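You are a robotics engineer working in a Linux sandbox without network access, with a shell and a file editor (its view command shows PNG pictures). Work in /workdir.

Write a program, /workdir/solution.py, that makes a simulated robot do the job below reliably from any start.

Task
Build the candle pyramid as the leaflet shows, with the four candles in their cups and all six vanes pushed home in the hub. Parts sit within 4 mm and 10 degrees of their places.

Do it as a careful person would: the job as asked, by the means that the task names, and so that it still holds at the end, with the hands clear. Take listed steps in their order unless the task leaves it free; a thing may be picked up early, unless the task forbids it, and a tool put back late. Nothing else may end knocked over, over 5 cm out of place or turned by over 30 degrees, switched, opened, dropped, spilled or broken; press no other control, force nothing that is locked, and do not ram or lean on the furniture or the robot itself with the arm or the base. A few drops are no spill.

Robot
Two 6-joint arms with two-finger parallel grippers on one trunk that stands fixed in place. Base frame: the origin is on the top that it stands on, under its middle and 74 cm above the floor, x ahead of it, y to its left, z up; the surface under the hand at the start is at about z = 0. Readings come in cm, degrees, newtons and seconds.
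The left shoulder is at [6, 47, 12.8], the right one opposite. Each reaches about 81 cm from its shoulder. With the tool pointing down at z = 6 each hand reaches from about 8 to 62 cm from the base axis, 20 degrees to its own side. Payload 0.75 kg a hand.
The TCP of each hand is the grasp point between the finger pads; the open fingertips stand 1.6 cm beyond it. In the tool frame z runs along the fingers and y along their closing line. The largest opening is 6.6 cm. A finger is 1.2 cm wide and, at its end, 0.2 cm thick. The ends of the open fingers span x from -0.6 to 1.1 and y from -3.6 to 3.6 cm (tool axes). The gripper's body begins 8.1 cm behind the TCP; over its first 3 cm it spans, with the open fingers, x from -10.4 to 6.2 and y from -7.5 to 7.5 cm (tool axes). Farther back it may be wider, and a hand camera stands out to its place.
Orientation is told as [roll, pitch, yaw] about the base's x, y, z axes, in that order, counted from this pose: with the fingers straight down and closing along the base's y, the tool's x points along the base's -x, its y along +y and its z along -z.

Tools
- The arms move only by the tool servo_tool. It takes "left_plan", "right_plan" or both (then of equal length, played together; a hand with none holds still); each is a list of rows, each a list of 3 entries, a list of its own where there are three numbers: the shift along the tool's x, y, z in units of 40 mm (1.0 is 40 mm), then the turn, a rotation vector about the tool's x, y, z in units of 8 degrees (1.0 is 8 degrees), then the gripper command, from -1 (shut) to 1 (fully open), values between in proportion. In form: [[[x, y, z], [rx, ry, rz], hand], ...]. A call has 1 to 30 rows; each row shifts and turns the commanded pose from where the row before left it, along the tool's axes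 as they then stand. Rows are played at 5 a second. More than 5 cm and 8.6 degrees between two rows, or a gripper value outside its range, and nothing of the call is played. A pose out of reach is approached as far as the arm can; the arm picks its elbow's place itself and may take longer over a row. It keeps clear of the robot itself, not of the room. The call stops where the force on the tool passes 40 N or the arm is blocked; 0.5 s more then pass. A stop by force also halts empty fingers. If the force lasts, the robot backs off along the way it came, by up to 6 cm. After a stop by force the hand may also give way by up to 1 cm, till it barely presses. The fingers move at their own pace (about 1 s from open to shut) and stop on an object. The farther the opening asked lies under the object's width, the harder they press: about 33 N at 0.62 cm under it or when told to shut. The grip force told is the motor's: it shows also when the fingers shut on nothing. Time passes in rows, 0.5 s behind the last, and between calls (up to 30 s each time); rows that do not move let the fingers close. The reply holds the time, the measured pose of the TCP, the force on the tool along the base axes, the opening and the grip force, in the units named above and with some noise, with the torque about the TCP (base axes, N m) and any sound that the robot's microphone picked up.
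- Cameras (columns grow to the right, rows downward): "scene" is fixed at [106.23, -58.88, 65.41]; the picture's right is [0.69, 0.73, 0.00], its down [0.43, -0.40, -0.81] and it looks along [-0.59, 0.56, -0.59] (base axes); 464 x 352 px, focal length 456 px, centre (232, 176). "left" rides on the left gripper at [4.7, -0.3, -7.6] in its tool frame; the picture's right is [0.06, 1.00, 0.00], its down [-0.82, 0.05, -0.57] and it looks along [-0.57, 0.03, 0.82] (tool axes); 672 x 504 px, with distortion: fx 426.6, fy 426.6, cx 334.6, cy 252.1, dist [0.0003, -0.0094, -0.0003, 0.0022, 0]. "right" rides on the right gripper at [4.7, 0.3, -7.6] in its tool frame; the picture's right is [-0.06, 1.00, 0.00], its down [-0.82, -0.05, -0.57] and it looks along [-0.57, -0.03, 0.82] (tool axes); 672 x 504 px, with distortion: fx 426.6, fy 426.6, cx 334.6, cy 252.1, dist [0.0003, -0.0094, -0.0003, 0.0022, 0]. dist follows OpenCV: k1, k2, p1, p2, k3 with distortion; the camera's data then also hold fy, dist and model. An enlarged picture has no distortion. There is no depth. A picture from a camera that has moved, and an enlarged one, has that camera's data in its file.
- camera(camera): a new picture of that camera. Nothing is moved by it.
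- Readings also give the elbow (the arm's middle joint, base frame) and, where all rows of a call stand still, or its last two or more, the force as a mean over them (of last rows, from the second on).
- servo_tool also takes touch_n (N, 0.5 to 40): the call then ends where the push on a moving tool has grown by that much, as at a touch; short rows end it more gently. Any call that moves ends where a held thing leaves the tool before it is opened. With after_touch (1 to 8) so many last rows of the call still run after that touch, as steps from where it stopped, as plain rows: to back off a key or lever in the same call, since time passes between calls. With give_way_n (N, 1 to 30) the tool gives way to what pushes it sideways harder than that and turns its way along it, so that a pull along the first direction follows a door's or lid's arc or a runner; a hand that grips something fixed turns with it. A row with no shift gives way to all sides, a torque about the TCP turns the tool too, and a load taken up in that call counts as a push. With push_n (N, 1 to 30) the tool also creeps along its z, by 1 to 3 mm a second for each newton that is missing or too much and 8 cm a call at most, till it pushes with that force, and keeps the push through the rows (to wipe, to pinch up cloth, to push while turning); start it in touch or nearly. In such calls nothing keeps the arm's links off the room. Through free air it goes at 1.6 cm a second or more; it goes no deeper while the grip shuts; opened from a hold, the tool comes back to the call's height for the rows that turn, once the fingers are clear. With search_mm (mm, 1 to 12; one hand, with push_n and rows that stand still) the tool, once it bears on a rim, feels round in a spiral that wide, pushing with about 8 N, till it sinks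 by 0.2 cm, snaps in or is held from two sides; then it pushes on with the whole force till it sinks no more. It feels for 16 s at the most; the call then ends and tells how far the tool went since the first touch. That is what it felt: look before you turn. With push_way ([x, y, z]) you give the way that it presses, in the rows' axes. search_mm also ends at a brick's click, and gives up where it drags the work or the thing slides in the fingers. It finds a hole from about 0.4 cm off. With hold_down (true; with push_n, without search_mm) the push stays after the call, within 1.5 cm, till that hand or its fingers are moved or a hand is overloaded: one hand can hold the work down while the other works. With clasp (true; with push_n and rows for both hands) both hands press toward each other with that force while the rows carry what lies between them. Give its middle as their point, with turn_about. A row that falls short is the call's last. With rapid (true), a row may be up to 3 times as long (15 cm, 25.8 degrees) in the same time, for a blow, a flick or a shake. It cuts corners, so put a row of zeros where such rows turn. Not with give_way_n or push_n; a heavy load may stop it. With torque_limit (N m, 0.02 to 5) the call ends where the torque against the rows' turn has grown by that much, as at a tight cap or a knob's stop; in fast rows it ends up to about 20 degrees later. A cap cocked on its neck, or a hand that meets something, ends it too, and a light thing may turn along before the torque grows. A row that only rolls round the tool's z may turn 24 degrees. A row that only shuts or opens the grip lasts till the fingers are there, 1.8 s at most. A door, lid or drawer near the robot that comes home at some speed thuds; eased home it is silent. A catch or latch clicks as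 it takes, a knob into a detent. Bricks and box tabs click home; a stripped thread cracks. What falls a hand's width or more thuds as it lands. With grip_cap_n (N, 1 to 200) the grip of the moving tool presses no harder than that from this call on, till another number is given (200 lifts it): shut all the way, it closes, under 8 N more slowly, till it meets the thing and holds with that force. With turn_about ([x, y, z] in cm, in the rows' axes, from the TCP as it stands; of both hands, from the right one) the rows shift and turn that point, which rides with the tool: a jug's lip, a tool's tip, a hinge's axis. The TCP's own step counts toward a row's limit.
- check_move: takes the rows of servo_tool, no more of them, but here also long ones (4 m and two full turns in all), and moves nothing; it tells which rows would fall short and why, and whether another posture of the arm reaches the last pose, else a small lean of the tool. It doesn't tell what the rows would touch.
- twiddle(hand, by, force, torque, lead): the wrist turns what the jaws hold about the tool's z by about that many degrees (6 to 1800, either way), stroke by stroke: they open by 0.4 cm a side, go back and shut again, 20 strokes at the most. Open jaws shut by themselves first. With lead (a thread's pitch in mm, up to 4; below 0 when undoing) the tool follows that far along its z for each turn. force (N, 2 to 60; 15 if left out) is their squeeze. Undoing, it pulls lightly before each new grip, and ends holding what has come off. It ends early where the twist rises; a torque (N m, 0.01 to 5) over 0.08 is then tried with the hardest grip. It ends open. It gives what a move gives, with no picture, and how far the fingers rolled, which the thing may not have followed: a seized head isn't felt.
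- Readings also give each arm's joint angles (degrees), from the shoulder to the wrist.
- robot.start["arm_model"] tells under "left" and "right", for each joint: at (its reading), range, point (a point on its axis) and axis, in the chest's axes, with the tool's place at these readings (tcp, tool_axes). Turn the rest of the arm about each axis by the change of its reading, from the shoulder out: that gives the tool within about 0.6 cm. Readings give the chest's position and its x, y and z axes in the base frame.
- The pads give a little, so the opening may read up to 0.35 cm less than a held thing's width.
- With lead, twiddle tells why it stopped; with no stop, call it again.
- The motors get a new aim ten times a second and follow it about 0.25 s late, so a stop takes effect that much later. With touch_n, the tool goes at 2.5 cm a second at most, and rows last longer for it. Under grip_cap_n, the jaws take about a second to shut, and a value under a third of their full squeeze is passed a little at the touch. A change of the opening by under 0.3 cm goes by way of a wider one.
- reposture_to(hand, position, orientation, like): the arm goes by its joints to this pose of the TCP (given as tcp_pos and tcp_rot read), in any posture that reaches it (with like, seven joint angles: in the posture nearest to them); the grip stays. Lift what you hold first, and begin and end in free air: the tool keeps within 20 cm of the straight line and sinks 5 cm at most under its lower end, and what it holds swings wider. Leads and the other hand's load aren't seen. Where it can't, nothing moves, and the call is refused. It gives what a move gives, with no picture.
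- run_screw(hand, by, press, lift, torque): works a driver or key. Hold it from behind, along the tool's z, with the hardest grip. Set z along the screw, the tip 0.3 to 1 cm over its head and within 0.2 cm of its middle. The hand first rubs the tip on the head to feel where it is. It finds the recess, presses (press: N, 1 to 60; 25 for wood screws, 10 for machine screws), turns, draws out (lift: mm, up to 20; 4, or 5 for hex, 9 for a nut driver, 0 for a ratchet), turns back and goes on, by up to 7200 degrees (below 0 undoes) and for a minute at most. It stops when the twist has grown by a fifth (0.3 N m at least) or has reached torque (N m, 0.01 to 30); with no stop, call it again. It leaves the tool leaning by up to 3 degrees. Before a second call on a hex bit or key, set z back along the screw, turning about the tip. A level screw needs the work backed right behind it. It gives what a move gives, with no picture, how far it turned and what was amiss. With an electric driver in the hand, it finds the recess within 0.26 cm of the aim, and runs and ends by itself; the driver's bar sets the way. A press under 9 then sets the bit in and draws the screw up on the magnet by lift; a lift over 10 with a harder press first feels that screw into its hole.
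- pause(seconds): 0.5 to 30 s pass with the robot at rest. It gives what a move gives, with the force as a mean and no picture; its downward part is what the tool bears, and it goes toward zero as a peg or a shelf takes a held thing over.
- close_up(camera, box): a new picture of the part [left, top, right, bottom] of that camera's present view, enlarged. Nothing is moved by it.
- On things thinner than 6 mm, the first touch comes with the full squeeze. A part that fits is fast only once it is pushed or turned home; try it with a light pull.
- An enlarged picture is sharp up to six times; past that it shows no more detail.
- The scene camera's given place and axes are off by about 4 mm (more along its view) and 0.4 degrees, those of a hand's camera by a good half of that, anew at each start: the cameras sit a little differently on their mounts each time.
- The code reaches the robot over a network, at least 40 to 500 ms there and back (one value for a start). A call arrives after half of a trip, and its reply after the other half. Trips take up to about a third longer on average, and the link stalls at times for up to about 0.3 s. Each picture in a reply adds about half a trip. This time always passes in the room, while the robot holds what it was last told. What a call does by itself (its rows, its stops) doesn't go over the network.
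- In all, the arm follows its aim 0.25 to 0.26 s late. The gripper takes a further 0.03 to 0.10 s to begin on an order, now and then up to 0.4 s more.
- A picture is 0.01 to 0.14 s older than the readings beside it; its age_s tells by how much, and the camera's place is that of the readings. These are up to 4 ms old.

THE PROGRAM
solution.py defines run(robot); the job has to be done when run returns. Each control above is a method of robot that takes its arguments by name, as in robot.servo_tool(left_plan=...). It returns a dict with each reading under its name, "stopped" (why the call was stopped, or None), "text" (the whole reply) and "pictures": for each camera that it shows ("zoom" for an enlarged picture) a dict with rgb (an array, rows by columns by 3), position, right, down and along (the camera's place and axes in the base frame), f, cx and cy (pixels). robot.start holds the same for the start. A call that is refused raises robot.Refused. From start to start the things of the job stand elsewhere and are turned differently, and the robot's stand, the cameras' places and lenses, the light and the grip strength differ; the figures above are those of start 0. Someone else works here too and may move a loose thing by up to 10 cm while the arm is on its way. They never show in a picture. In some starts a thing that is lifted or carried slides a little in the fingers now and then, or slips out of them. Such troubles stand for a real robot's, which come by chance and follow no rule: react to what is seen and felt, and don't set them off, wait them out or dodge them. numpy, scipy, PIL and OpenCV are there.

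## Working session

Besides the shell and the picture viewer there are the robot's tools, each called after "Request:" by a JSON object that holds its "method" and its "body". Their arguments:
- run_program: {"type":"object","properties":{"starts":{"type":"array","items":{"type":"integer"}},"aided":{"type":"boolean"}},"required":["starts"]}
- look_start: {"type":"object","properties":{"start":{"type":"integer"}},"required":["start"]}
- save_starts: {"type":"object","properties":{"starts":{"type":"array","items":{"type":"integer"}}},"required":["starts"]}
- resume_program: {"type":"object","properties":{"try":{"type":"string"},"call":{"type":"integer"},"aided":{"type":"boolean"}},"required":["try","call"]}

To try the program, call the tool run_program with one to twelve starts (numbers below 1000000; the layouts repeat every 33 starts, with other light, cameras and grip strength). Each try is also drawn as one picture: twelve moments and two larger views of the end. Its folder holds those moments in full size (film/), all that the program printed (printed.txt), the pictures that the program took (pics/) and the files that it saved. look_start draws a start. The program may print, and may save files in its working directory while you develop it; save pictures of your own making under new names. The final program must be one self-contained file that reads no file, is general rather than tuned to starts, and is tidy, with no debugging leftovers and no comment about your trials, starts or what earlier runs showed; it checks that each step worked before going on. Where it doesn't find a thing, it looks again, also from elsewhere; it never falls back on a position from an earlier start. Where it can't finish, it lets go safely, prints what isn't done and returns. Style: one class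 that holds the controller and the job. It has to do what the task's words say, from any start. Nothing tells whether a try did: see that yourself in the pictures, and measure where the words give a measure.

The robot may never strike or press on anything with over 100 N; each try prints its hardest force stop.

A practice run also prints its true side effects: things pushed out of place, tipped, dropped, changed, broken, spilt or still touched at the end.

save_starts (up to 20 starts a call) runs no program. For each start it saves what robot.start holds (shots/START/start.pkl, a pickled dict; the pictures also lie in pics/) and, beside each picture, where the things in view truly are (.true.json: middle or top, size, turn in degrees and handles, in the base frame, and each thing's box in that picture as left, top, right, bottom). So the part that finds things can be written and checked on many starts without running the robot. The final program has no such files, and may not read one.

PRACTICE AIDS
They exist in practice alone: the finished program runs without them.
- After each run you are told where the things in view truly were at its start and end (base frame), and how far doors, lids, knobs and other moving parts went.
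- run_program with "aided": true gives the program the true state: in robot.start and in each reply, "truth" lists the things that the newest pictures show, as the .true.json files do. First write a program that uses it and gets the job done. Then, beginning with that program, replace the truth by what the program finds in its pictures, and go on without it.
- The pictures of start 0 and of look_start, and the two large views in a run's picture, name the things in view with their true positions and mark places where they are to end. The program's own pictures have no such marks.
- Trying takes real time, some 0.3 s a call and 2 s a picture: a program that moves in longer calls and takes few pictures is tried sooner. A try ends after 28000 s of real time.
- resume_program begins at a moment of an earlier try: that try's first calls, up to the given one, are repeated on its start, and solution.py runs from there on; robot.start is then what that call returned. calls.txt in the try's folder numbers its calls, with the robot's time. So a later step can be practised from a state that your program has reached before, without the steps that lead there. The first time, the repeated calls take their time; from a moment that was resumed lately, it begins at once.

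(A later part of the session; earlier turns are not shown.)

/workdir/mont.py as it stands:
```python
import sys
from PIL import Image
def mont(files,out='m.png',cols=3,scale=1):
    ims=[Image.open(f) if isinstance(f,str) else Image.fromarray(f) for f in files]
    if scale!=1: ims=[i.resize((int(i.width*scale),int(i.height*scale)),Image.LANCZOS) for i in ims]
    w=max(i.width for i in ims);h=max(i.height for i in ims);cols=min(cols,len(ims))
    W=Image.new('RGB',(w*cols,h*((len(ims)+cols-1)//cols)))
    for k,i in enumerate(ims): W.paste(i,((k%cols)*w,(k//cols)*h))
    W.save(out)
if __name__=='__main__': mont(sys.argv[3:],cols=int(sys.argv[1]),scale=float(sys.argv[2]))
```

Request:
{"method": "resume_program", "body": {"try": "021_start0", "call": 203, "aided": true}}

```text
start 0: the program ran to its end; ended at 351 s after 8 calls; force stops 0; side effects: pyr vane1 is still touched; picture: runs/024_start0/film.png
truly, at the start (base frame, cm): pyramid foot middle [48.0, -2.0, 2.9], turned 90.0 degrees; tree turntable middle [62.0, -19.8, 3.8], turned 80.0 degrees; turned post middle [53.2, -33.5, 2.2], turned 29.0 degrees; turned post middle [58.2, -33.4, 2.2], turned 29.0 degrees; pyramid yoke middle [64.5, 5.7, 2.0], turned 121.0 degrees; brass shaft middle [47.2, -29.0, 2.6], turned -180.0 degrees; small beeswax candle middle [40.3, -38.1, 4.3], turned 90.0 degrees; small beeswax candle middle [40.2, -33.3, 4.3], turned 90.0 degrees; small beeswax candle middle [40.2, -28.5, 4.3], turned 90.0 degrees; small beeswax candle middle [40.2, -23.7, 4.3], turned 90.0 degrees; vane hub middle [40.6, -16.6, 4.4], turned 90.0 degrees; pyramid vane middle [44.1, 11.5, 2.1], turned 90.0 degrees; pyramid vane middle [44.1, 17.7, 2.1], turned 90.0 degrees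; pyramid vane middle [44.0, 23.9, 2.1], turned 90.0 degrees; pyramid vane middle [44.0, 30.1, 2.1], turned 90.0 degrees; pyramid vane middle [58.1, 17.8, 2.1], turned 90.0 degrees
truly, at the end (base frame, cm): pyramid foot middle [48.0, -2.0, 2.9], turned 90.0 degrees; tree turntable middle [48.0, -2.0, 5.4], turned 71.0 degrees; turned post middle [48.0, 4.2, 10.0], turned 21.0 degrees; turned post middle [48.0, -8.2, 10.0], turned 121.0 degrees; pyramid yoke middle [48.0, -2.0, 16.1], turned 90.0 degrees; brass shaft middle [48.0, -2.1, 11.5], turned 77.0 degrees; small beeswax candle middle [40.3, -38.1, 4.3], turned 90.0 degrees; small beeswax candle middle [40.2, -33.3, 4.3], turned 90.0 degrees; small beeswax candle middle [40.2, -28.5, 4.3], turned 90.0 degrees; small beeswax candle middle [40.2, -23.7, 4.3], turned 90.0 degrees; vane hub middle [48.0, -2.1, 20.6], turned 170.0 degrees; pyramid vane middle [44.1, 11.5, 2.1], turned 90.0 degrees; pyramid vane middle [42.5, -8.5, 21.9], turned 145.0 degrees; pyramid vane middle [44.0, 23.9, 2.1], turned 90.0 degrees; pyramid vane middle [44.0, 30.1, 2.1], turned 90.0 degrees; pyramid vane middle [58.1, 17.8, 2.1], turned 90.0 degrees
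FAILED
```

```bash
cd /workdir; grep -v "  look" runs/024_start0/log.txt | cut -c1-180;  python3 mont.py 3 .7 $(ls runs/024_start0/ov/* | tail -9)
```

```text
[0 0s] start
[211 351s] doubt [0.03 0.04 0.03]
[211 351s] TRUTH hub [48.0, -2.1, 20.6] t0 d[-0.07 -0.08  0.11] | vane [42.5, -8.5, 21.9] t82 d[-0.12 -0.18  0.09] | 
[211 351s] hold (19, None) [[1.55 1.55 1.55 ... 2.08 2.08 2.08]] [[[-0.34 -0.94 -0.   48.02]  [ 0.94 -0.34  0.   -2.44]  [-0.   -0.    1.   22.14]  [ 0.    0.    0.    1.  ]]] [[[-
[211 351s] Traceback (most recent call last): // File "solution.py", line 2062, in run // R.opening = g.gaps[i]; b.go(R, b.postures(R, T @ shift(z=-BACK_OFF))); see() // File "solu
```

View /workdir/m.png

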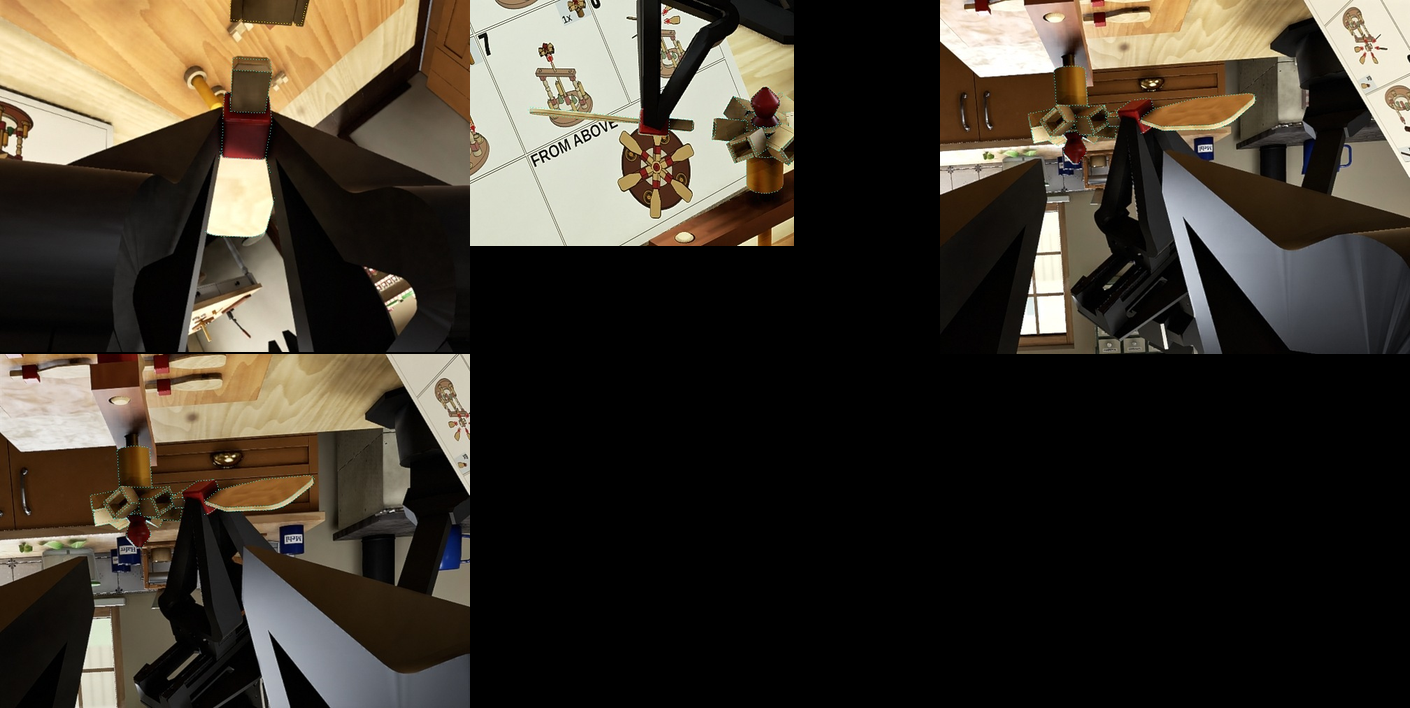

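```bash
cd /workdir; ls; wc -l src/*.py exp/*.py; cat build.sh
```

```text
__pycache__
build.sh
exp
m.png
m2.png
m_scene.png
mont.py
pics
resume.txt
runs
shots
solution.py
src
start0
tr.py
   246 src/a_geom.py
    89 src/a_kin.py
   279 src/a_parts.py
   190 src/b_view.py
   214 src/c_fit.py
   158 src/d_state.py
   246 src/e_look.py
   185 src/f_plan.py
   128 src/g_move.py
   192 src/h_job.py
  1900 exp/_all.py
    11 exp/an8.py
    26 exp/an8b.py
    41 exp/an8c.py
    12 exp/an8d.py
    25 exp/an8e.py
     7 exp/an8f.py
    48 exp/base.py
    47 exp/base2.py
     0 exp/c_shim.py
    18 exp/chk1.py
     6 exp/ck.py
    32 exp/col.py
    18 exp/col2.py
    14 exp/conv.py
    19 exp/d3.py
   110 exp/dev.py
    50 exp/dims.py
    46 exp/dims2.py
    13 exp/e1.py
    26 exp/e2.py
    34 exp/e3.py
    18 exp/e4.py
    72 exp/fing.py
    18 exp/lib.py
    13 exp/mos.py
    30 exp/off1.py
    16 exp/off2.py
    17 exp/pl.py
    53 exp/pm.py
    42 exp/reach.py
    24 exp/rect.py
    11 exp/run1.py
    20 exp/run2.py
    39 exp/run3.py
    24 exp/t.py
    12 exp/t1.py
  4839 total
#!/bin/bash
# build.sh RUNFILE : dev build
cd /workdir; (echo "import os; os.environ['OPENBLAS_NUM_THREADS']='1'"; cat src/[a-y]_*.py exp/dev.py $1) > solution.py; python3 -m py_compile solution.py && echo built
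```

```bash
cd /workdir; cat src/a_geom.py src/a_kin.py src/a_parts.py
```

```text
"""Builds the candle pyramid of the leaflet with two soft arms and three cameras.

Lengths are in cm, angles in degrees unless a name says otherwise. A pose is a 4 x 4 matrix.
"""
import heapq
from functools import lru_cache
from types import SimpleNamespace

import cv2
import numpy as np

cv2.setNumThreads(1)
norm = np.linalg.norm
EX, EY, EZ = np.eye(3)


class Record(SimpleNamespace):
    """Named values, told apart by identity."""
    __eq__, __ne__, __hash__ = object.__eq__, object.__ne__, object.__hash__


# ---------------------------------------------------------------- poses

def turn(axis, degrees):
    return cv2.Rodrigues(np.asarray(axis, float) * np.radians(degrees))[0]


def pose(rotation=None, place=(0, 0, 0)):
    T = np.eye(4)
    if rotation is not None:
        T[:3, :3] = rotation
    T[:3, 3] = place
    return T


def shift(x=0., y=0., z=0.):
    return pose(None, (x, y, z))


def spin(axis, degrees):
    return pose(turn(axis, degrees))


def inverse(T):
    return pose(T[:3, :3].T, -T[:3, :3].T @ T[:3, 3])


def carry(T, points):
    return np.asarray(points, float) @ T[:3, :3].T + T[:3, 3]


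def rotation_vector(R):
    """In radians."""
    return cv2.Rodrigues(np.ascontiguousarray(R[:3, :3]))[0].ravel()


def nudge(twist):
    """The pose of a small shift (cm) and turn (radians)."""
    return pose(cv2.Rodrigues(np.asarray(twist[3:], float))[0], twist[:3])


def offset(A, B):
    """The nudge that leads from one pose to another."""
    step = inverse(A) @ B
    return np.r_[step[:3, 3], rotation_vector(step)]


def unit(v):
    return v / np.maximum(norm(v, axis=-1, keepdims=True), 1e-12)


def cross(a, b):
    return a[..., [1, 2, 0]] * b[..., [2, 0, 1]] - a[..., [2, 0, 1]] * b[..., [1, 2, 0]]


def twists(T):
    """Maps a small shift and turn in T's own axes to a twist about the base's origin."""
    R = T[:3, :3]
    A = np.zeros((6, 6))
    A[:3, :3] = A[3:, 3:] = R
    A[:3, 3:] = cross(T[:3, 3], R.T).T
    return A


def spread(shifts, turns):
    """The covariance of shifts and turns with these standard deviations."""
    return np.diag(np.r_[np.broadcast_to(shifts, 3), np.radians(np.broadcast_to(turns, 3))] ** 2)


def angle_between(a, b):
    return float(np.degrees(np.arccos(np.clip(unit(a) @ unit(b), -1, 1))))


def tilt(a, b):
    """The least turn that brings one direction onto another."""
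    return turn(unit(cross(a, b)), angle_between(a, b))


def heading(v):
    return float(np.degrees(np.arctan2(v[1], v[0])))


def wrap(degrees, period=360.):
    return (degrees + period / 2) % period - period / 2


def aim(azimuth, pitch, roll=0.):
    """Tool axes for fingers that point to this azimuth, this far below level; at roll 0 the camera is below."""
    return turn(EZ, azimuth) @ turn(EY, 90 + pitch) @ turn(EZ, roll)


# ---------------------------------------------------------------- solids

PALE, RED, BRASS, WAX, DARK, WHITE, GREEN, BLACK, BOARD = range(9)
UNSEEN = -1


def loft(rings, material, at=None, creases=True, caps=(True, True), turned=False):
    """A solid through a stack of counter-clockwise rings: its edges, faces, convex slices and bounding box."""
    rings, at = np.asarray(rings, float), np.eye(4) if at is None else at
    low, high = rings.min((0, 1)), rings.max((0, 1))
    half = (high - low) / 2
    box = inverse(at @ shift(*(low + half))), np.r_[0, 0, half[2], half[0]] if turned else np.r_[half, 0]
    rings = carry(at, rings)
    count, sides = rings.shape[:2]
    following = np.roll(rings, -1, 1)
    walls = cross(following[1:] - rings[:-1], rings[1:] - following[:-1])
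    areas = norm(walls, axis=2) / 2
    walls = unit(walls)
    ups = unit(cross(rings, following).sum(1))
    around = np.concatenate([np.tile(-ups[:1, None], (1, sides, 1)), walls, np.tile(ups[-1:, None], (1, sides, 1))])
    used = slice(0 if caps[0] else 1, count if caps[1] else count - 1)
    edges = np.concatenate([
        np.stack([rings, following, around[:-1], around[1:]], 2)[used].reshape(-1, 4, 3),
        np.stack([rings[:-1], rings[1:], np.roll(walls, 1, 1), walls], 2).transpose(1, 0, 2, 3).reshape(-1, 4, 3)])
    sharp = creases & ((edges[:, 2] * edges[:, 3]).sum(1) < 0.83)
    faces = [(np.stack([rings[:-1], following[:-1], following[1:], rings[1:]], 2).reshape(-1, 4, 3),
              walls.reshape(-1, 3), areas.ravel())]
    for end, sign in ((0, -1), (-1, 1)):
        if caps[end]:
            middle = np.tile(rings[end].mean(0), (sides, 1))
            faces.append((np.stack([rings[end], following[end], middle, middle], 1), np.tile(sign * ups[end], (sides, 1)),
                          norm(cross(rings[end] - middle, following[end] - middle), axis=1) / 2))
    slices = []
    for k in range(count - 1):
        if (rings[k + 1].mean(0) - rings[k].mean(0)) @ ups[k] > 0.02:
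            pick = np.linspace(0, sides, 12, endpoint=False).astype(int)
            normals = np.concatenate([walls[k, pick], [-ups[k], ups[k + 1]]])
            through = np.concatenate([rings[k, pick], [rings[k, 0], rings[k + 1, 0]]])
            corners = rings[k:k + 2].reshape(-1, 3)
            slices.append((normals, (normals * through).sum(1), corners.mean(0),
                           norm(corners - corners.mean(0), axis=1).max()))
    return Record(edges=edges, sharp=sharp, faces=[np.concatenate(f) for f in zip(*faces)], slices=slices,
                  material=material, corners=rings.reshape(-1, 3), box=box)


def lathe(profile, material, at=None, sides=24, **options):
    """A turned solid; the profile's (radius, height) pairs run up its outside and down into a bore."""
    angles = np.arange(sides) * 2 * np.pi / sides
    rings = np.array([np.stack([r * np.cos(angles), r * np.sin(angles), np.full(sides, z)], 1) for r, z in profile])
    return loft(rings, material, at, turned=True, **options)


def rectangle(x0, x1, y0, y1, z):
    return [(x0, y0, z), (x1, y0, z), (x1, y1, z), (x0, y1, z)]


def block(xs, ys, zs, material, at=None, bevel=0.):
    if bevel:
        (x0, x1), (y0, y1), b = xs, ys, bevel
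        rings = [[(x0 + b + i, y0 + i, z), (x1 - b - i, y0 + i, z), (x1 - i, y0 + b + i, z), (x1 - i, y1 - b - i, z),
                  (x1 - b - i, y1 - i, z), (x0 + b + i, y1 - i, z), (x0 + i, y1 - b - i, z), (x0 + i, y0 + b + i, z)]
                 for z, i in ((zs[0], b), (zs[0] + b, 0), (zs[1] - b, 0), (zs[1], b))]
    else:
        rings = [rectangle(*xs, *ys, z) for z in zs]
    return loft(rings, material, at, creases=not bevel)


def bore(profile, at=None, sides=24):
    """The rims of a hole in a face, from its mouth inward."""
    (r, z), (_, depth) = profile[0], profile[-1]
    solid = lathe([(r + .05, z)] + profile + [(profile[-1][0], depth - .1)], UNSEEN, at, sides, caps=(False, False))
    rims = len(profile) * sides
    solid.edges, solid.sharp = solid.edges[:rims], np.ones(rims, bool)
    return solid


def shape(solids, dots=260):
    """Joins solids into a model: edges to fit, coloured dots on its skin, slices that hide things."""
    quads, normals, areas = (np.concatenate([s.faces[k] for s in solids]) for k in range(3))
    materials = np.concatenate([np.full(len(s.faces[2]), s.material) for s in solids])
    share = areas * (materials != UNSEEN) * np.where(np.isin(materials, (RED, GREEN)), 3, 1)
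    random = np.random.default_rng(0)
    pick = np.searchsorted(np.cumsum(share), (np.arange(dots) + .5) / dots * share.sum())
    a, b = random.uniform(.12, .88, (2, dots, 1))
    q = quads[pick]
    slices = [np.array(column) for column in zip(*[piece for s in solids for piece in s.slices])]
    corners = np.concatenate([s.corners for s in solids])
    middle = (corners.min(0) + corners.max(0)) / 2
    frames, sizes = (np.array(column) for column in zip(*[s.box for s in solids if s.material != UNSEEN]))
    return Record(edges=np.concatenate([s.edges for s in solids]), sharp=np.concatenate([s.sharp for s in solids]),
                  edge_material=np.concatenate([np.full(len(s.edges), s.material) for s in solids]),
                  dots=(q[:, 0] * (1 - a) + q[:, 1] * a) * (1 - b * b) + (q[:, 3] * (1 - a) + q[:, 2] * a) * b * b,
                  dot_normals=normals[pick], dot_material=materials[pick], corners=corners,
                  planes=slices[0], levels=slices[1], centres=slices[2], radii=slices[3],
                  box_frames=frames, box_sizes=sizes, middle=middle, radius=norm(corners - middle, axis=1).max())


def joined(placed):
    """One model to fit, made of (model, pose) pairs."""
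    def both(points, normals):
        return [np.concatenate([carry(T, points(m)) for m, T in placed]),
                np.concatenate([normals(m) @ T[:3, :3].T for m, T in placed])]
    model = gather_slices(placed, everything=True)
    model.edges = np.concatenate(both(lambda m: m.edges[:, :2], lambda m: m.edges[:, 2:]), 1)
    model.dots, model.dot_normals = both(lambda m: m.dots, lambda m: m.dot_normals)
    for name in ('sharp', 'edge_material', 'dot_material'):
        setattr(model, name, np.concatenate([getattr(m, name) for m, _ in placed]))
    model.corners = np.concatenate([carry(T, m.corners) for m, T in placed])
    model.middle = model.corners.mean(0)
    model.radius = norm(model.corners - model.middle, axis=1).max()
    return model


def boxes(placed):
    """The rounded boxes that bound (model, pose) pairs."""
    frames = np.concatenate([m.box_frames @ inverse(T) for m, T in placed])
    sizes = np.concatenate([m.box_sizes for m, _ in placed])
    middles = -np.einsum('nji,nj->ni', frames[:, :3, :3], frames[:, :3, 3])
    halves = np.einsum('nji,nj->ni', np.abs(frames[:, :3, :3]), sizes[:, :3] + sizes[:, 3:] * (1, 1, 0))
    return Record(frames=frames, sizes=sizes, lows=middles - halves, highs=middles + halves)


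def box_distances(frames, sizes, points):
    """How far each point is from each rounded box; below zero inside it."""
    local = np.abs(frames[:, :3, :3] @ points.T + frames[:, :3, 3:]) - sizes[:, :3, None]
    x, y, z = local[:, 0], local[:, 1], local[:, 2]
    flat = np.sqrt(np.maximum(x, 0) ** 2 + np.maximum(y, 0) ** 2) + np.minimum(np.maximum(x, y), 0) - sizes[:, 3:]
    return np.sqrt(np.maximum(flat, 0) ** 2 + np.maximum(z, 0) ** 2) + np.minimum(np.maximum(flat, z), 0)


def distances(bounds, points, far=5.):
    """How far each point is from the nearest box, up to far."""
    low, high = points.min(0) - far, points.max(0) + far
    near = ((bounds.lows < high) & (bounds.highs > low)).all(1)
    return box_distances(bounds.frames[near], bounds.sizes[near], points).min(0, initial=far)


# ---------------------------------------------------------------- the arm's joints

UPPER_ARM, ELBOW_OFFSET, FOREARM, HAND_LENGTH = 30., 5.955, 30., 19.97
JOINT_LOW = np.array([-130, -70, 23, -140, 12, -168.])
JOINT_HIGH = np.array([130, 66, 150, 140, 120, 168.])
JOINT_COMFORT = np.array([10, 8, 25, 20, 22, 12.])
STIFFNESS = np.array([43, 175, 200, 10, 40, 10.])  # N m for a radian
FRICTION = np.array([.13, .63, .42, .15, .17, .2])  # how far a moving joint trails its command
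SAG = np.array([0, .5, .48, 0, .15, 0])
JOINT_AXES = (2, 1, 1, 2, 1, 2)
JOINT_OFFSETS = np.array([(0, 0, 0), (0, 0, 0), (ELBOW_OFFSET, 0, UPPER_ARM), (0, 0, FOREARM), (0, 0, 0), (0, 0, 0)])


def joint_frames(shoulder, q):
    """The frames after each of the six joints and the tool's, for one posture or a stack of them."""
    q = np.radians(q)
    frames, T = [], shift(*shoulder)
    for k, (axis, offset) in enumerate(zip(JOINT_AXES, JOINT_OFFSETS)):
        a, b = (axis + 1) % 3, (axis + 2) % 3
        step = np.tile(shift(*offset), q.shape[:-1] + (1, 1))
        step[..., a, a] = step[..., b, b] = np.cos(q[..., k])
        step[..., b, a] = np.sin(q[..., k])
        step[..., a, b] = -step[..., b, a]
        T = T @ step
        frames.append(T)
    return frames + [T @ shift(z=HAND_LENGTH)]


def tool_pose(shoulder, q):
    return joint_frames(shoulder, q)[-1]


def joint_twists(frames):
    """The tool's twist for one radian of each joint, as columns."""
    axes = np.array([T[:3, axis] for T, axis in zip(frames, JOINT_AXES)])
    return np.concatenate([cross(np.array([T[:3, 3] for T in frames[:6]]), axes), axes], 1).T


def joint_angles(shoulder, T):
    """The joints for one tool pose or a stack of them, elbow up and wrist bent down; NaN out of reach."""
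    x, y, z = np.moveaxis(T[..., :3, 3] - HAND_LENGTH * T[..., :3, 2] - shoulder, -1, 0)
    upper, reach = np.hypot(UPPER_ARM, ELBOW_OFFSET), np.sqrt(x * x + y * y + z * z)
    reach = np.where((reach > 12) & (reach < upper + FOREARM), reach, np.nan)
    lean = np.arctan2(ELBOW_OFFSET, UPPER_ARM)
    waist = np.arctan2(y, x)
    lift = np.arctan2(np.hypot(x, y), z) - lean - np.arccos((reach ** 2 + upper ** 2 - FOREARM ** 2) / (2 * upper * reach))
    elbow = lean + np.arccos((reach ** 2 - upper ** 2 - FOREARM ** 2) / (2 * upper * FOREARM))
    c1, s1, c2, s2 = (f(angle)[..., None] for angle in (waist, lift + elbow) for f in (np.cos, np.sin))
    ahead, side = c1 * T[..., 0, :3] + s1 * T[..., 1, :3], c1 * T[..., 1, :3] - s1 * T[..., 0, :3]
    under, along = c2 * ahead - s2 * T[..., 2, :3], s2 * ahead + c2 * T[..., 2, :3]
    roll, twist = np.arctan2(side[..., 2], under[..., 2]), np.arctan2(along[..., 1], -along[..., 0])
    return np.degrees(np.stack([waist, lift, elbow, roll, np.arccos(np.clip(along[..., 2], -1, 1)), twist], -1))


def strain(q):
    """How awkward postures are: near full stretch, a straight wrist or a joint's end. Infinite beyond those."""
    room = np.minimum(q - JOINT_LOW, JOINT_HIGH - q)
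    cost = (np.maximum(1 - room / JOINT_COMFORT, 0) ** 2).sum(-1) * 3 + (q[..., 3] / 90) ** 2 + (q[..., 5] / 250) ** 2
    return np.where((room > 0).all(-1), cost, np.inf)


def lag(q, way):
    """How far joints that have moved this way rest from their commands: below for weight, behind for friction."""
    lever = np.sin(np.radians(q[1] + 11)) * np.eye(6)[1]
    return SAG + .88 * lever - way * (FRICTION + .3 * lever)


def travel(change):
    """About how far the hand's parts go with a change of the joints."""
    return norm(np.radians(change) * (60, 60, 45, 16, 22, 12))


def read_pose(reply, hand):
    roll, pitch, yaw = reply[hand + '_tcp_rot']
    return pose(turn(EZ, yaw) @ turn(EY, pitch) @ turn(EX, roll) @ np.diag([-1., 1, -1]), reply[hand + '_tcp_pos'])


def told_turn(T):
    """Roll, pitch and yaw as the readings tell them."""
    R = T[:3, :3] @ np.diag([-1., 1, -1])
    return [heading((R[2, 2], R[2, 1])), float(np.degrees(-np.arcsin(R[2, 0]))), heading(R[:, 0])]


def read_joints(reply, hand):
    """The six joint angles, the left arm's counted the same way round as the right arm's."""
    mirror = -1 if hand == 'left' else 1
    return np.array(reply[hand + '_joint angles'], float)[[0, 1, 3, 4, 5, 6]] * [mirror, 1, 1, mirror, 1, mirror]


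# ---------------------------------------------------------------- the things of the job

BOARD_TOP, TABLE_EDGE = 1.4, 20.
WORK_PLACE = np.array([(x, y, z) for x in (-26, 23) for y in (-50, 50) for z in (0, 8)])
POST_X, CUP_XY, POST_LENGTH, SHAFT_LENGTH, TENON = 6.2, 4.667, 13.7, 17., 1.3
CUPS = [(x * CUP_XY, y * CUP_XY) for x in (-1, 1) for y in (-1, 1)]
HOLDERS = [(-11.15, y) for y in (-36.1, -31.3, -26.5, -21.7)]
SOCKETS = [spin(EZ, 60 * k) @ shift(2.8, 0, 3.6) @ spin(EY, -8) @ spin(EX, 30) for k in range(6)]
WIDEST = 6.6
GRIP_FORCE = {'candle': 14}
FINGER = (-.11, .85, .02, .14, 1.72), (-2.3, 2, .67, 2.67, -4)  # its x and y from..to, at its tip's z and its root's
KNUCKLE = (-2.8, 2.8), (.75, 2.7), (-6.9, -4)
PALM = [((-2.7, 3.2), (-7.5, 7.5), (-9.8, -6.9)), ((-3.3, 1.9), (-2.2, 2.2), (-14.5, -9.8)),
        ((-2.8, 2.8), (-3, 3), (-23, -14.5)), ((3.2, 6.3), (-1.2, 1.2), (-9.2, -7.1)),
        ((-10.6, -5.6), (-2.2, 2.2), (-12.3, -7.7)), ((-7, -3.3), (-1.5, 1.5), (-14.5, -11.5))]


def tube(radius, heights, mouth, hole, material, at=None):
    """An upright tube with a chamfered mouth."""
    low, high = heights
    return lathe([(radius, low), (radius, high), (mouth, high), (hole, high + hole - mouth), (hole, low)],
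                 material, at, caps=(True, False))


def foot_model():
    solids = [lathe([(8.68, .2), (8.68, .5), (8.3, 1.6)], DARK, sides=64), tube(.89, (0, 2.6), .56, .45, BRASS)]
    solids += [tube(1.1, (1.6, 3), .63, .52, PALE, shift(x)) for x in (-POST_X, POST_X)]
    for x, y in CUPS:
        solids += [tube(1.05, (1.65, 3), .85, .75, BRASS, shift(x, y)), bore([(1.5, 1.65)], shift(x, y))]
    return shape(solids)


def turntable_model():
    tiers = [(1.02, 2), (.6, 2.73)], [(.8, 2.73), (.5, 3.44)], [(.61, 3.44), (.18, 4.8)]
    return shape([lathe([(4, 0), (4, 1)], PALE, sides=48), lathe([(4, 1), (4, 1.4)], WHITE, sides=48),
                  tube(.89, (1.4, 4.4), .65, .45, RED)]
                 + [lathe(tier, GREEN, shift(x)) for x in (-2.8, 2.8) for tier in tiers])


def post_model():
    half = [(.48, 3.06), (.78, 4.7), (.56, 6.21)]
    turned = half + [(.85, POST_LENGTH / 2)] + [(r, POST_LENGTH - z) for r, z in half[::-1]]
    solids = [lathe(turned, PALE, creases=False, caps=(False, False))]
    for end in (np.eye(4), shift(z=POST_LENGTH) @ spin(EX, 180)):
        solids += [lathe([(.4, 0), (.5, .1), (.5, TENON)], PALE, end, creases=False),
                   block((-.79, .79), (-.79, .79), (TENON, 3.06), RED, end, bevel=.07)]
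    return shape(solids)


def yoke_model():
    holes = [bore([(r, 1.2)], face @ shift(x)) for x, r in ((-POST_X, .55), (0, .44), (POST_X, .55))
             for face in (np.eye(4), shift(z=1.2) @ spin(EX, 180))]
    return shape([block((-7.8, 7.8), (-1.2, 1.2), (0, 1.2), DARK)] + holes)


def shaft_model():
    return shape([lathe([(.34, 0), (.4, .06), (.4, SHAFT_LENGTH - .06), (.34, SHAFT_LENGTH)], BRASS, creases=False)])


def candle_model():
    return shape([lathe([(.66, 0), (.69, .1), (.69, 5.53), (.46, 5.8)], WAX)])


def hub_model():
    solids = [lathe([(1.04, 0), (1.04, 2.5)], BRASS), lathe([(1.4, 2.5), (1.4, 3.7), (.75, 4)], PALE),
              lathe([(.78, 4), (.52, 4.35), (.8, 5.22), (.17, 6)], RED, creases=False)]
    for socket in SOCKETS:
        mouth = loft([rectangle(-.43 - k, .43 + k, -.63 - k, .63 + k, z) for k, z in ((.05, 0), (0, 0), (0, -.1))],
                     UNSEEN, socket @ spin(EY, 90), caps=(False, False))
        mouth.edges, mouth.sharp = mouth.edges[:4], np.ones(4, bool)
        solids += [block((-1.7, 0), (-.78, .78), (-.58, .58), PALE, socket), mouth]
    return shape(solids)


def vane_model():
    side = [(1.6, -.6), (4, -1.5), (7, -1.5), (7.48, -1.3), (7.68, -.82)]
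    outline = side + [(x, -y) for x, y in side[::-1]]
    return shape([block((-TENON, 0), (-.5, .5), (-.3, .3), PALE), block((0, 1.6), (-.7, .7), (-.7, .7), RED, bevel=.085),
                  loft([[(x, y, z) for x, y in outline] for z in (-.1, .1)], PALE)])


def board_model():
    """The board with its candle holders and the shaft's cradles; the origin is on the table under its middle."""
    solids = [block((-16.5, 16.5), (-41, 41), (0, BOARD_TOP), BOARD)]
    solids[0].slices = []  # it hides next to nothing, and so cannot hide a part that is guessed too low
    solids += [tube(1.17, (BOARD_TOP, 2.35), .82, .78, PALE, shift(*at)) for at in HOLDERS]
    solids += [block((-5.45, -2.85), (y - .5, y + .5), (BOARD_TOP, 2.6), PALE) for y in (-33.3, -20.9)]
    return shape(solids)


def stand_model():
    """The leaflet's stand; the origin is under the middle of its lower edge."""
    return shape([block((-.3, 0), (-20.95, 20.95), (0, 29.8), WHITE, shift(z=1.1) @ spin(EY, -30))])


def finger_solids(gap):
    return [loft([rectangle(x0, x1, *sorted((side * (y0 + gap / 2), side * (y1 + gap / 2))), z)
                  for x0, x1, y0, y1, z in FINGER[::-1]], BLACK, creases=False, caps=(False, True)) for side in (-1, 1)]


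@lru_cache(8)
def fingers_model(gap):
    return shape(finger_solids(gap), dots=100)


@lru_cache(32)
def gripper_model(gap):
    """Fingers, knuckles and palm, with the cameras on both sides of it."""
    knuckles = [(KNUCKLE[0], sorted(side * np.add(KNUCKLE[1], gap / 2)), KNUCKLE[2]) for side in (-1, 1)]
    return shape(finger_solids(gap) + [block(*box, BLACK) for box in knuckles + PALM], dots=1)


TABLE_MODEL = shape([block((-90, TABLE_EDGE + 3), (-90, 90), (-10, 0), PALE)], dots=1)  # in the board's axes
UPPER_ARM_MODEL = shape([block((-3, 3), (-4.5, 4.5), (-4, UPPER_ARM + 3), BLACK)], dots=1)
FOREARM_MODEL = shape([block((-3.2, 3.2), (-3.2, 3.2), (-FOREARM - 3, 2), BLACK)], dots=1)
UPPER_ARM_POINTS = np.linspace(UPPER_ARM / 2, UPPER_ARM, 6)[:, None] * EZ
FOREARM_POINTS, LINK_RADIUS = np.linspace(-FOREARM, 0, 11)[:, None] * EZ, 4.8


def skin(corners, spacing):
    """Points all over the hull of eight corners, which are given as a 2 x 2 x 2 x 3 array."""
    counts = [int(norm(np.diff(corners, axis=axis), axis=-1).max() / spacing) + 2 for axis in range(3)]
    weights = [np.linspace((1, 0), (0, 1), count) for count in counts]
    points = np.einsum('ai,bj,ck,ijkx->abcx', *weights, corners)
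    outer = np.ones(counts, bool)
    outer[1:-1, 1:-1, 1:-1] = False
    return points[outer]


def box_skin(xs, ys, zs, spacing):
    return skin(np.stack(np.meshgrid(xs, ys, zs, indexing='ij'), -1), spacing)


def finger_skin(near, far, spacing):
    """Points on the finger at positive y, between two distances from its tip."""
    tip, root = np.array(FINGER)
    sections = [tip + (root - tip) * distance / (tip[4] - root[4]) for distance in (near, far)]
    return skin(np.array([[[(s[i], s[2 + j], s[4]) for s in sections] for j in (0, 1)] for i in (0, 1)]), spacing)


# Points that stand for the gripper when it is checked against other things, and the room that each of them wants.
FINGER_POINTS = np.concatenate([finger_skin(0, 2.2, .6), finger_skin(2.9, 5.7, 1.2), box_skin(*KNUCKLE, 1.9)])
PALM_POINTS = np.concatenate([box_skin(*box, 2.3) for box in PALM])
HAND_ROOM = np.r_[np.tile(np.interp(FINGER_POINTS[:, 2], (-4, 0), (.25, .06)), 2), np.full(len(PALM_POINTS), .4)]


def inner_balls(xs, ys, zs):
    """A few balls (middle, radius) inside a box, grown by the room that the palm wants."""
    radius = min(high - low for low, high in (xs, ys, zs)) / 2
    steps = [np.linspace(low + radius, high - radius, int((high - low) / radius / 2 + .7)) for low, high in (xs, ys, zs)]
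    return np.stack(np.meshgrid(*steps, radius + .35), -1).reshape(-1, 4)


HAND_BALLS = np.concatenate([inner_balls(*box) for box in PALM] + [[(x, 0, 1.72, -.05) for x in FINGER[0][:2]]])


def outline_points(model):
    return np.concatenate([model.corners[::len(model.corners) // 60 + 1], model.dots[::3]])


def hand_points(gap):
    finger = FINGER_POINTS + (0, gap / 2, 0)
    return np.concatenate([finger, finger * (1, -1, 1), PALM_POINTS])


def kind(name, count, model, material, mark, mark_size, rests, period):
    """A kind of part: how to spot it (a mark of some material), how it usually lies, and what turn about the
    vertical brings it onto itself then."""
    return Record(name=name, count=count, model=model, material=material, mark=np.array(mark, float),
                  mark_size=mark_size, rests=rests, period=period)


UPRIGHT, LYING = np.eye(3), turn(EY, 90)
FOOT = kind('foot', 1, foot_model(), DARK, (0, 0, 1.6), 13, [UPRIGHT], 180)
TURNTABLE = kind('turntable', 1, turntable_model(), RED, (0, 0, 3.2), 1.9, [UPRIGHT], 180)
POST = kind('post', 2, post_model(), RED, (0, 0, 2.2), 1.8, [LYING], 360)
YOKE = kind('yoke', 1, yoke_model(), DARK, (0, 0, .6), 2.4, [turn(EX, a) for a in (0, 30, -30, 90)], 180)
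SHAFT = kind('shaft', 1, shaft_model(), BRASS, (0, 0, SHAFT_LENGTH / 2), 1.2, [LYING], 180)
CANDLE = kind('candle', 4, candle_model(), WAX, (0, 0, 3.4), 2.2, [UPRIGHT], 1)
HUB = kind('hub', 1, hub_model(), RED, (0, 0, 5), 1.5, [UPRIGHT], 60)
VANE = kind('vane', 6, vane_model(), RED, (.8, 0, 0), 1.6, [UPRIGHT], 360)
KINDS = FOOT, TURNTABLE, POST, YOKE, SHAFT, CANDLE, HUB, VANE

# Where the board holds parts ready, in its axes.
STORES = {'post': [shift(x, -24.75, BOARD_TOP + .8) @ spin(EX, 90) for x in (1.85, 6.85)],
          'shaft': [shift(-4.15, -18.6, 2.6) @ spin(EX, 90)],
          'candle': [shift(x, y, BOARD_TOP) for x, y in HOLDERS]}


def ground_under(points):
    """The height of the board or the table under points that are given in the board's axes."""
    return BOARD_TOP * ((np.abs(points[..., 0]) < 16.5) & (np.abs(points[..., 1]) < 41))


def can_lie(model, R):
    """Whether a thing that is turned so is near enough to lying flat or standing upright."""
    offsets = model.middle - model.corners
    stands = abs(R[2, 2]) > .97 and model.radius < 9 * np.ptp(offsets[:, 0]) / 4
    return stands or (offsets @ R[2, :3]).max() < 1.6 * offsets.max(0).min() + 1.2


def resting_poses(sort, eye, ray, R):
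    """Poses (board's axes) at which a part that is turned by R lies on the board or the table, its mark on a ray."""
    poses, mark = [], R @ sort.mark
    for level in (BOARD_TOP, 0):
        T = pose(R, eye + ray * (level + mark[2] - (sort.model.corners @ R[2]).min() - eye[2]) / ray[2] - mark)
        middle = carry(T, sort.model.middle)
        if middle[0] < TABLE_EDGE + 3 and level in ground_under(middle + [(1.2, 1.2, 0), (-1.2, -1.2, 0)]):
            poses.append(T)
    return poses


def grounded(model, T, eye):
    """The place along the line of sight at which a thing with this pose (board's axes) rests on what is under it."""
    points, ray = carry(T, np.concatenate([model.corners[::3], model.dots])), unit(T[:3, 3] - eye)
    moves = np.arange(-3, 3, .1)[:, None] * ray
    sunk = (ground_under(points + moves[:, None]) - points[:, 2] - moves[:, 2:] > .1).mean(1) > .01
    return T[:3, 3] + moves[np.argmax(sunk) - 1 if sunk.any() and not sunk[0] else len(moves) // 2]


def grip_rows(middle, width, face=np.eye(3), cost=0., angles=range(0, 360, 10), flips=(0, 180), depths=(1.5, 1., .52),
              skew=0., roll=0.):
    """Tool poses in a part's axes, before the fingers shut and after, with widths, openings and costs.

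    The fingers shut along face's y and reach past middle by a depth. At a skew or a roll they turn the part."""
    variants = [(spin(EY, angle) @ spin(EZ, flip) @ shift(.09 * depth - .37, 0, depth - 1.72), room, cost + dear + tight)
                for angle in angles for flip in flips for depth, dear in zip(depths, (0, .15, .5))
                for room, tight in ((.55, 0), (.25, .7))]
    tools, rooms, costs = (np.array(column) for column in zip(*variants))
    across = width / np.cos(np.radians(skew)) + 1.8 * np.tan(np.radians(abs(skew))) + abs(roll) / 50
    return (pose(face, middle) @ spin(EZ, skew) @ spin(EX, roll) @ tools, pose(face, middle) @ tools,
            np.full(len(tools), width), np.minimum(across + 2 * rooms, WIDEST), costs + (abs(skew) + abs(roll)) / 8)


def grip_table(seating, others=()):
    """Grips that are firm enough to seat a part, and others that only serve to move it."""
    columns = [np.concatenate(column) for column in zip(*seating, *others)]
    seats = np.arange(len(columns[0])) < sum(len(rows[0]) for rows in seating)
    return Record(**dict(zip(('poses', 'held', 'widths', 'gaps', 'costs'), columns)), seats=seats, least=1)


def round_grips(height, width, cost=0.):
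    return [grip_rows((0, 0, height), width, turn(EZ, angle), cost) for angle in range(0, 180, 10)]


def spins(step):
    return np.array([spin(EZ, angle) for angle in range(0, 360, step)])


def end_for_end(length, turns):
    return np.concatenate([turns, turns @ shift(z=length) @ spin(EX, 180)])


def yoke_grips():
    def rows(x, face, width, **options):
        return grip_rows((x, 0, .6), width, turn(EX, face), abs(x) / 4, depths=(.6, .12, -.25), **options)
    skews = [sign * angle for angle in (10, 18, 26, 33, 40, 47) for sign in (-1, 1)]
    return grip_table([rows(x, 0, 2.4, angles=range(180, 270, 5), skew=skew) for x in (-2, 0, 2) for skew in [0] + skews[:4]],
                      [rows(x, face, width, angles=range(180, 265, 5), flips=(180,), skew=skew, roll=roll)
                       for x in (0, 3, 5, 6.5) for face, width in ((0, 2.4), (90, 1.2)) for skew in [0] + skews
                       for roll in (0, -12, 12)])


FINE = range(0, 360, 5)
TURNTABLE.grips = grip_table(round_grips(3.4, 1.78))
POST.grips = grip_table([grip_rows((0, 0, POST_LENGTH - 2.2), 1.58, angles=FINE)])
YOKE.grips = yoke_grips()
SHAFT.grips = grip_table([grip_rows((0, 0, SHAFT_LENGTH - 1.1), .8, angles=FINE)])
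CANDLE.grips = grip_table([grip_rows((0, 0, z), 1.38, cost=cost, angles=range(180, 280, 5), depths=(1.5, .8))
                           for z, cost in ((4.4, 0), (5.1, .3))])
HUB.grips = grip_table(round_grips(5.15, 1.55) + round_grips(1.2, 2.08, .3))
VANE.grips = grip_table([grip_rows((.95, 0, 0), 1.4, turn(EX, face), angles=FINE, depths=(.5, .2)) for face in (0, 90)])

# The turns that bring a part onto itself, which spare the tables above their copies.
TURNTABLE.alike = HUB.alike = VANE.alike = np.eye(4)[None]
POST.alike, SHAFT.alike = end_for_end(POST_LENGTH, spins(90)), end_for_end(SHAFT_LENGTH, spins(10))
YOKE.alike, CANDLE.alike = end_for_end(1.2, spins(180)), spins(6)
```

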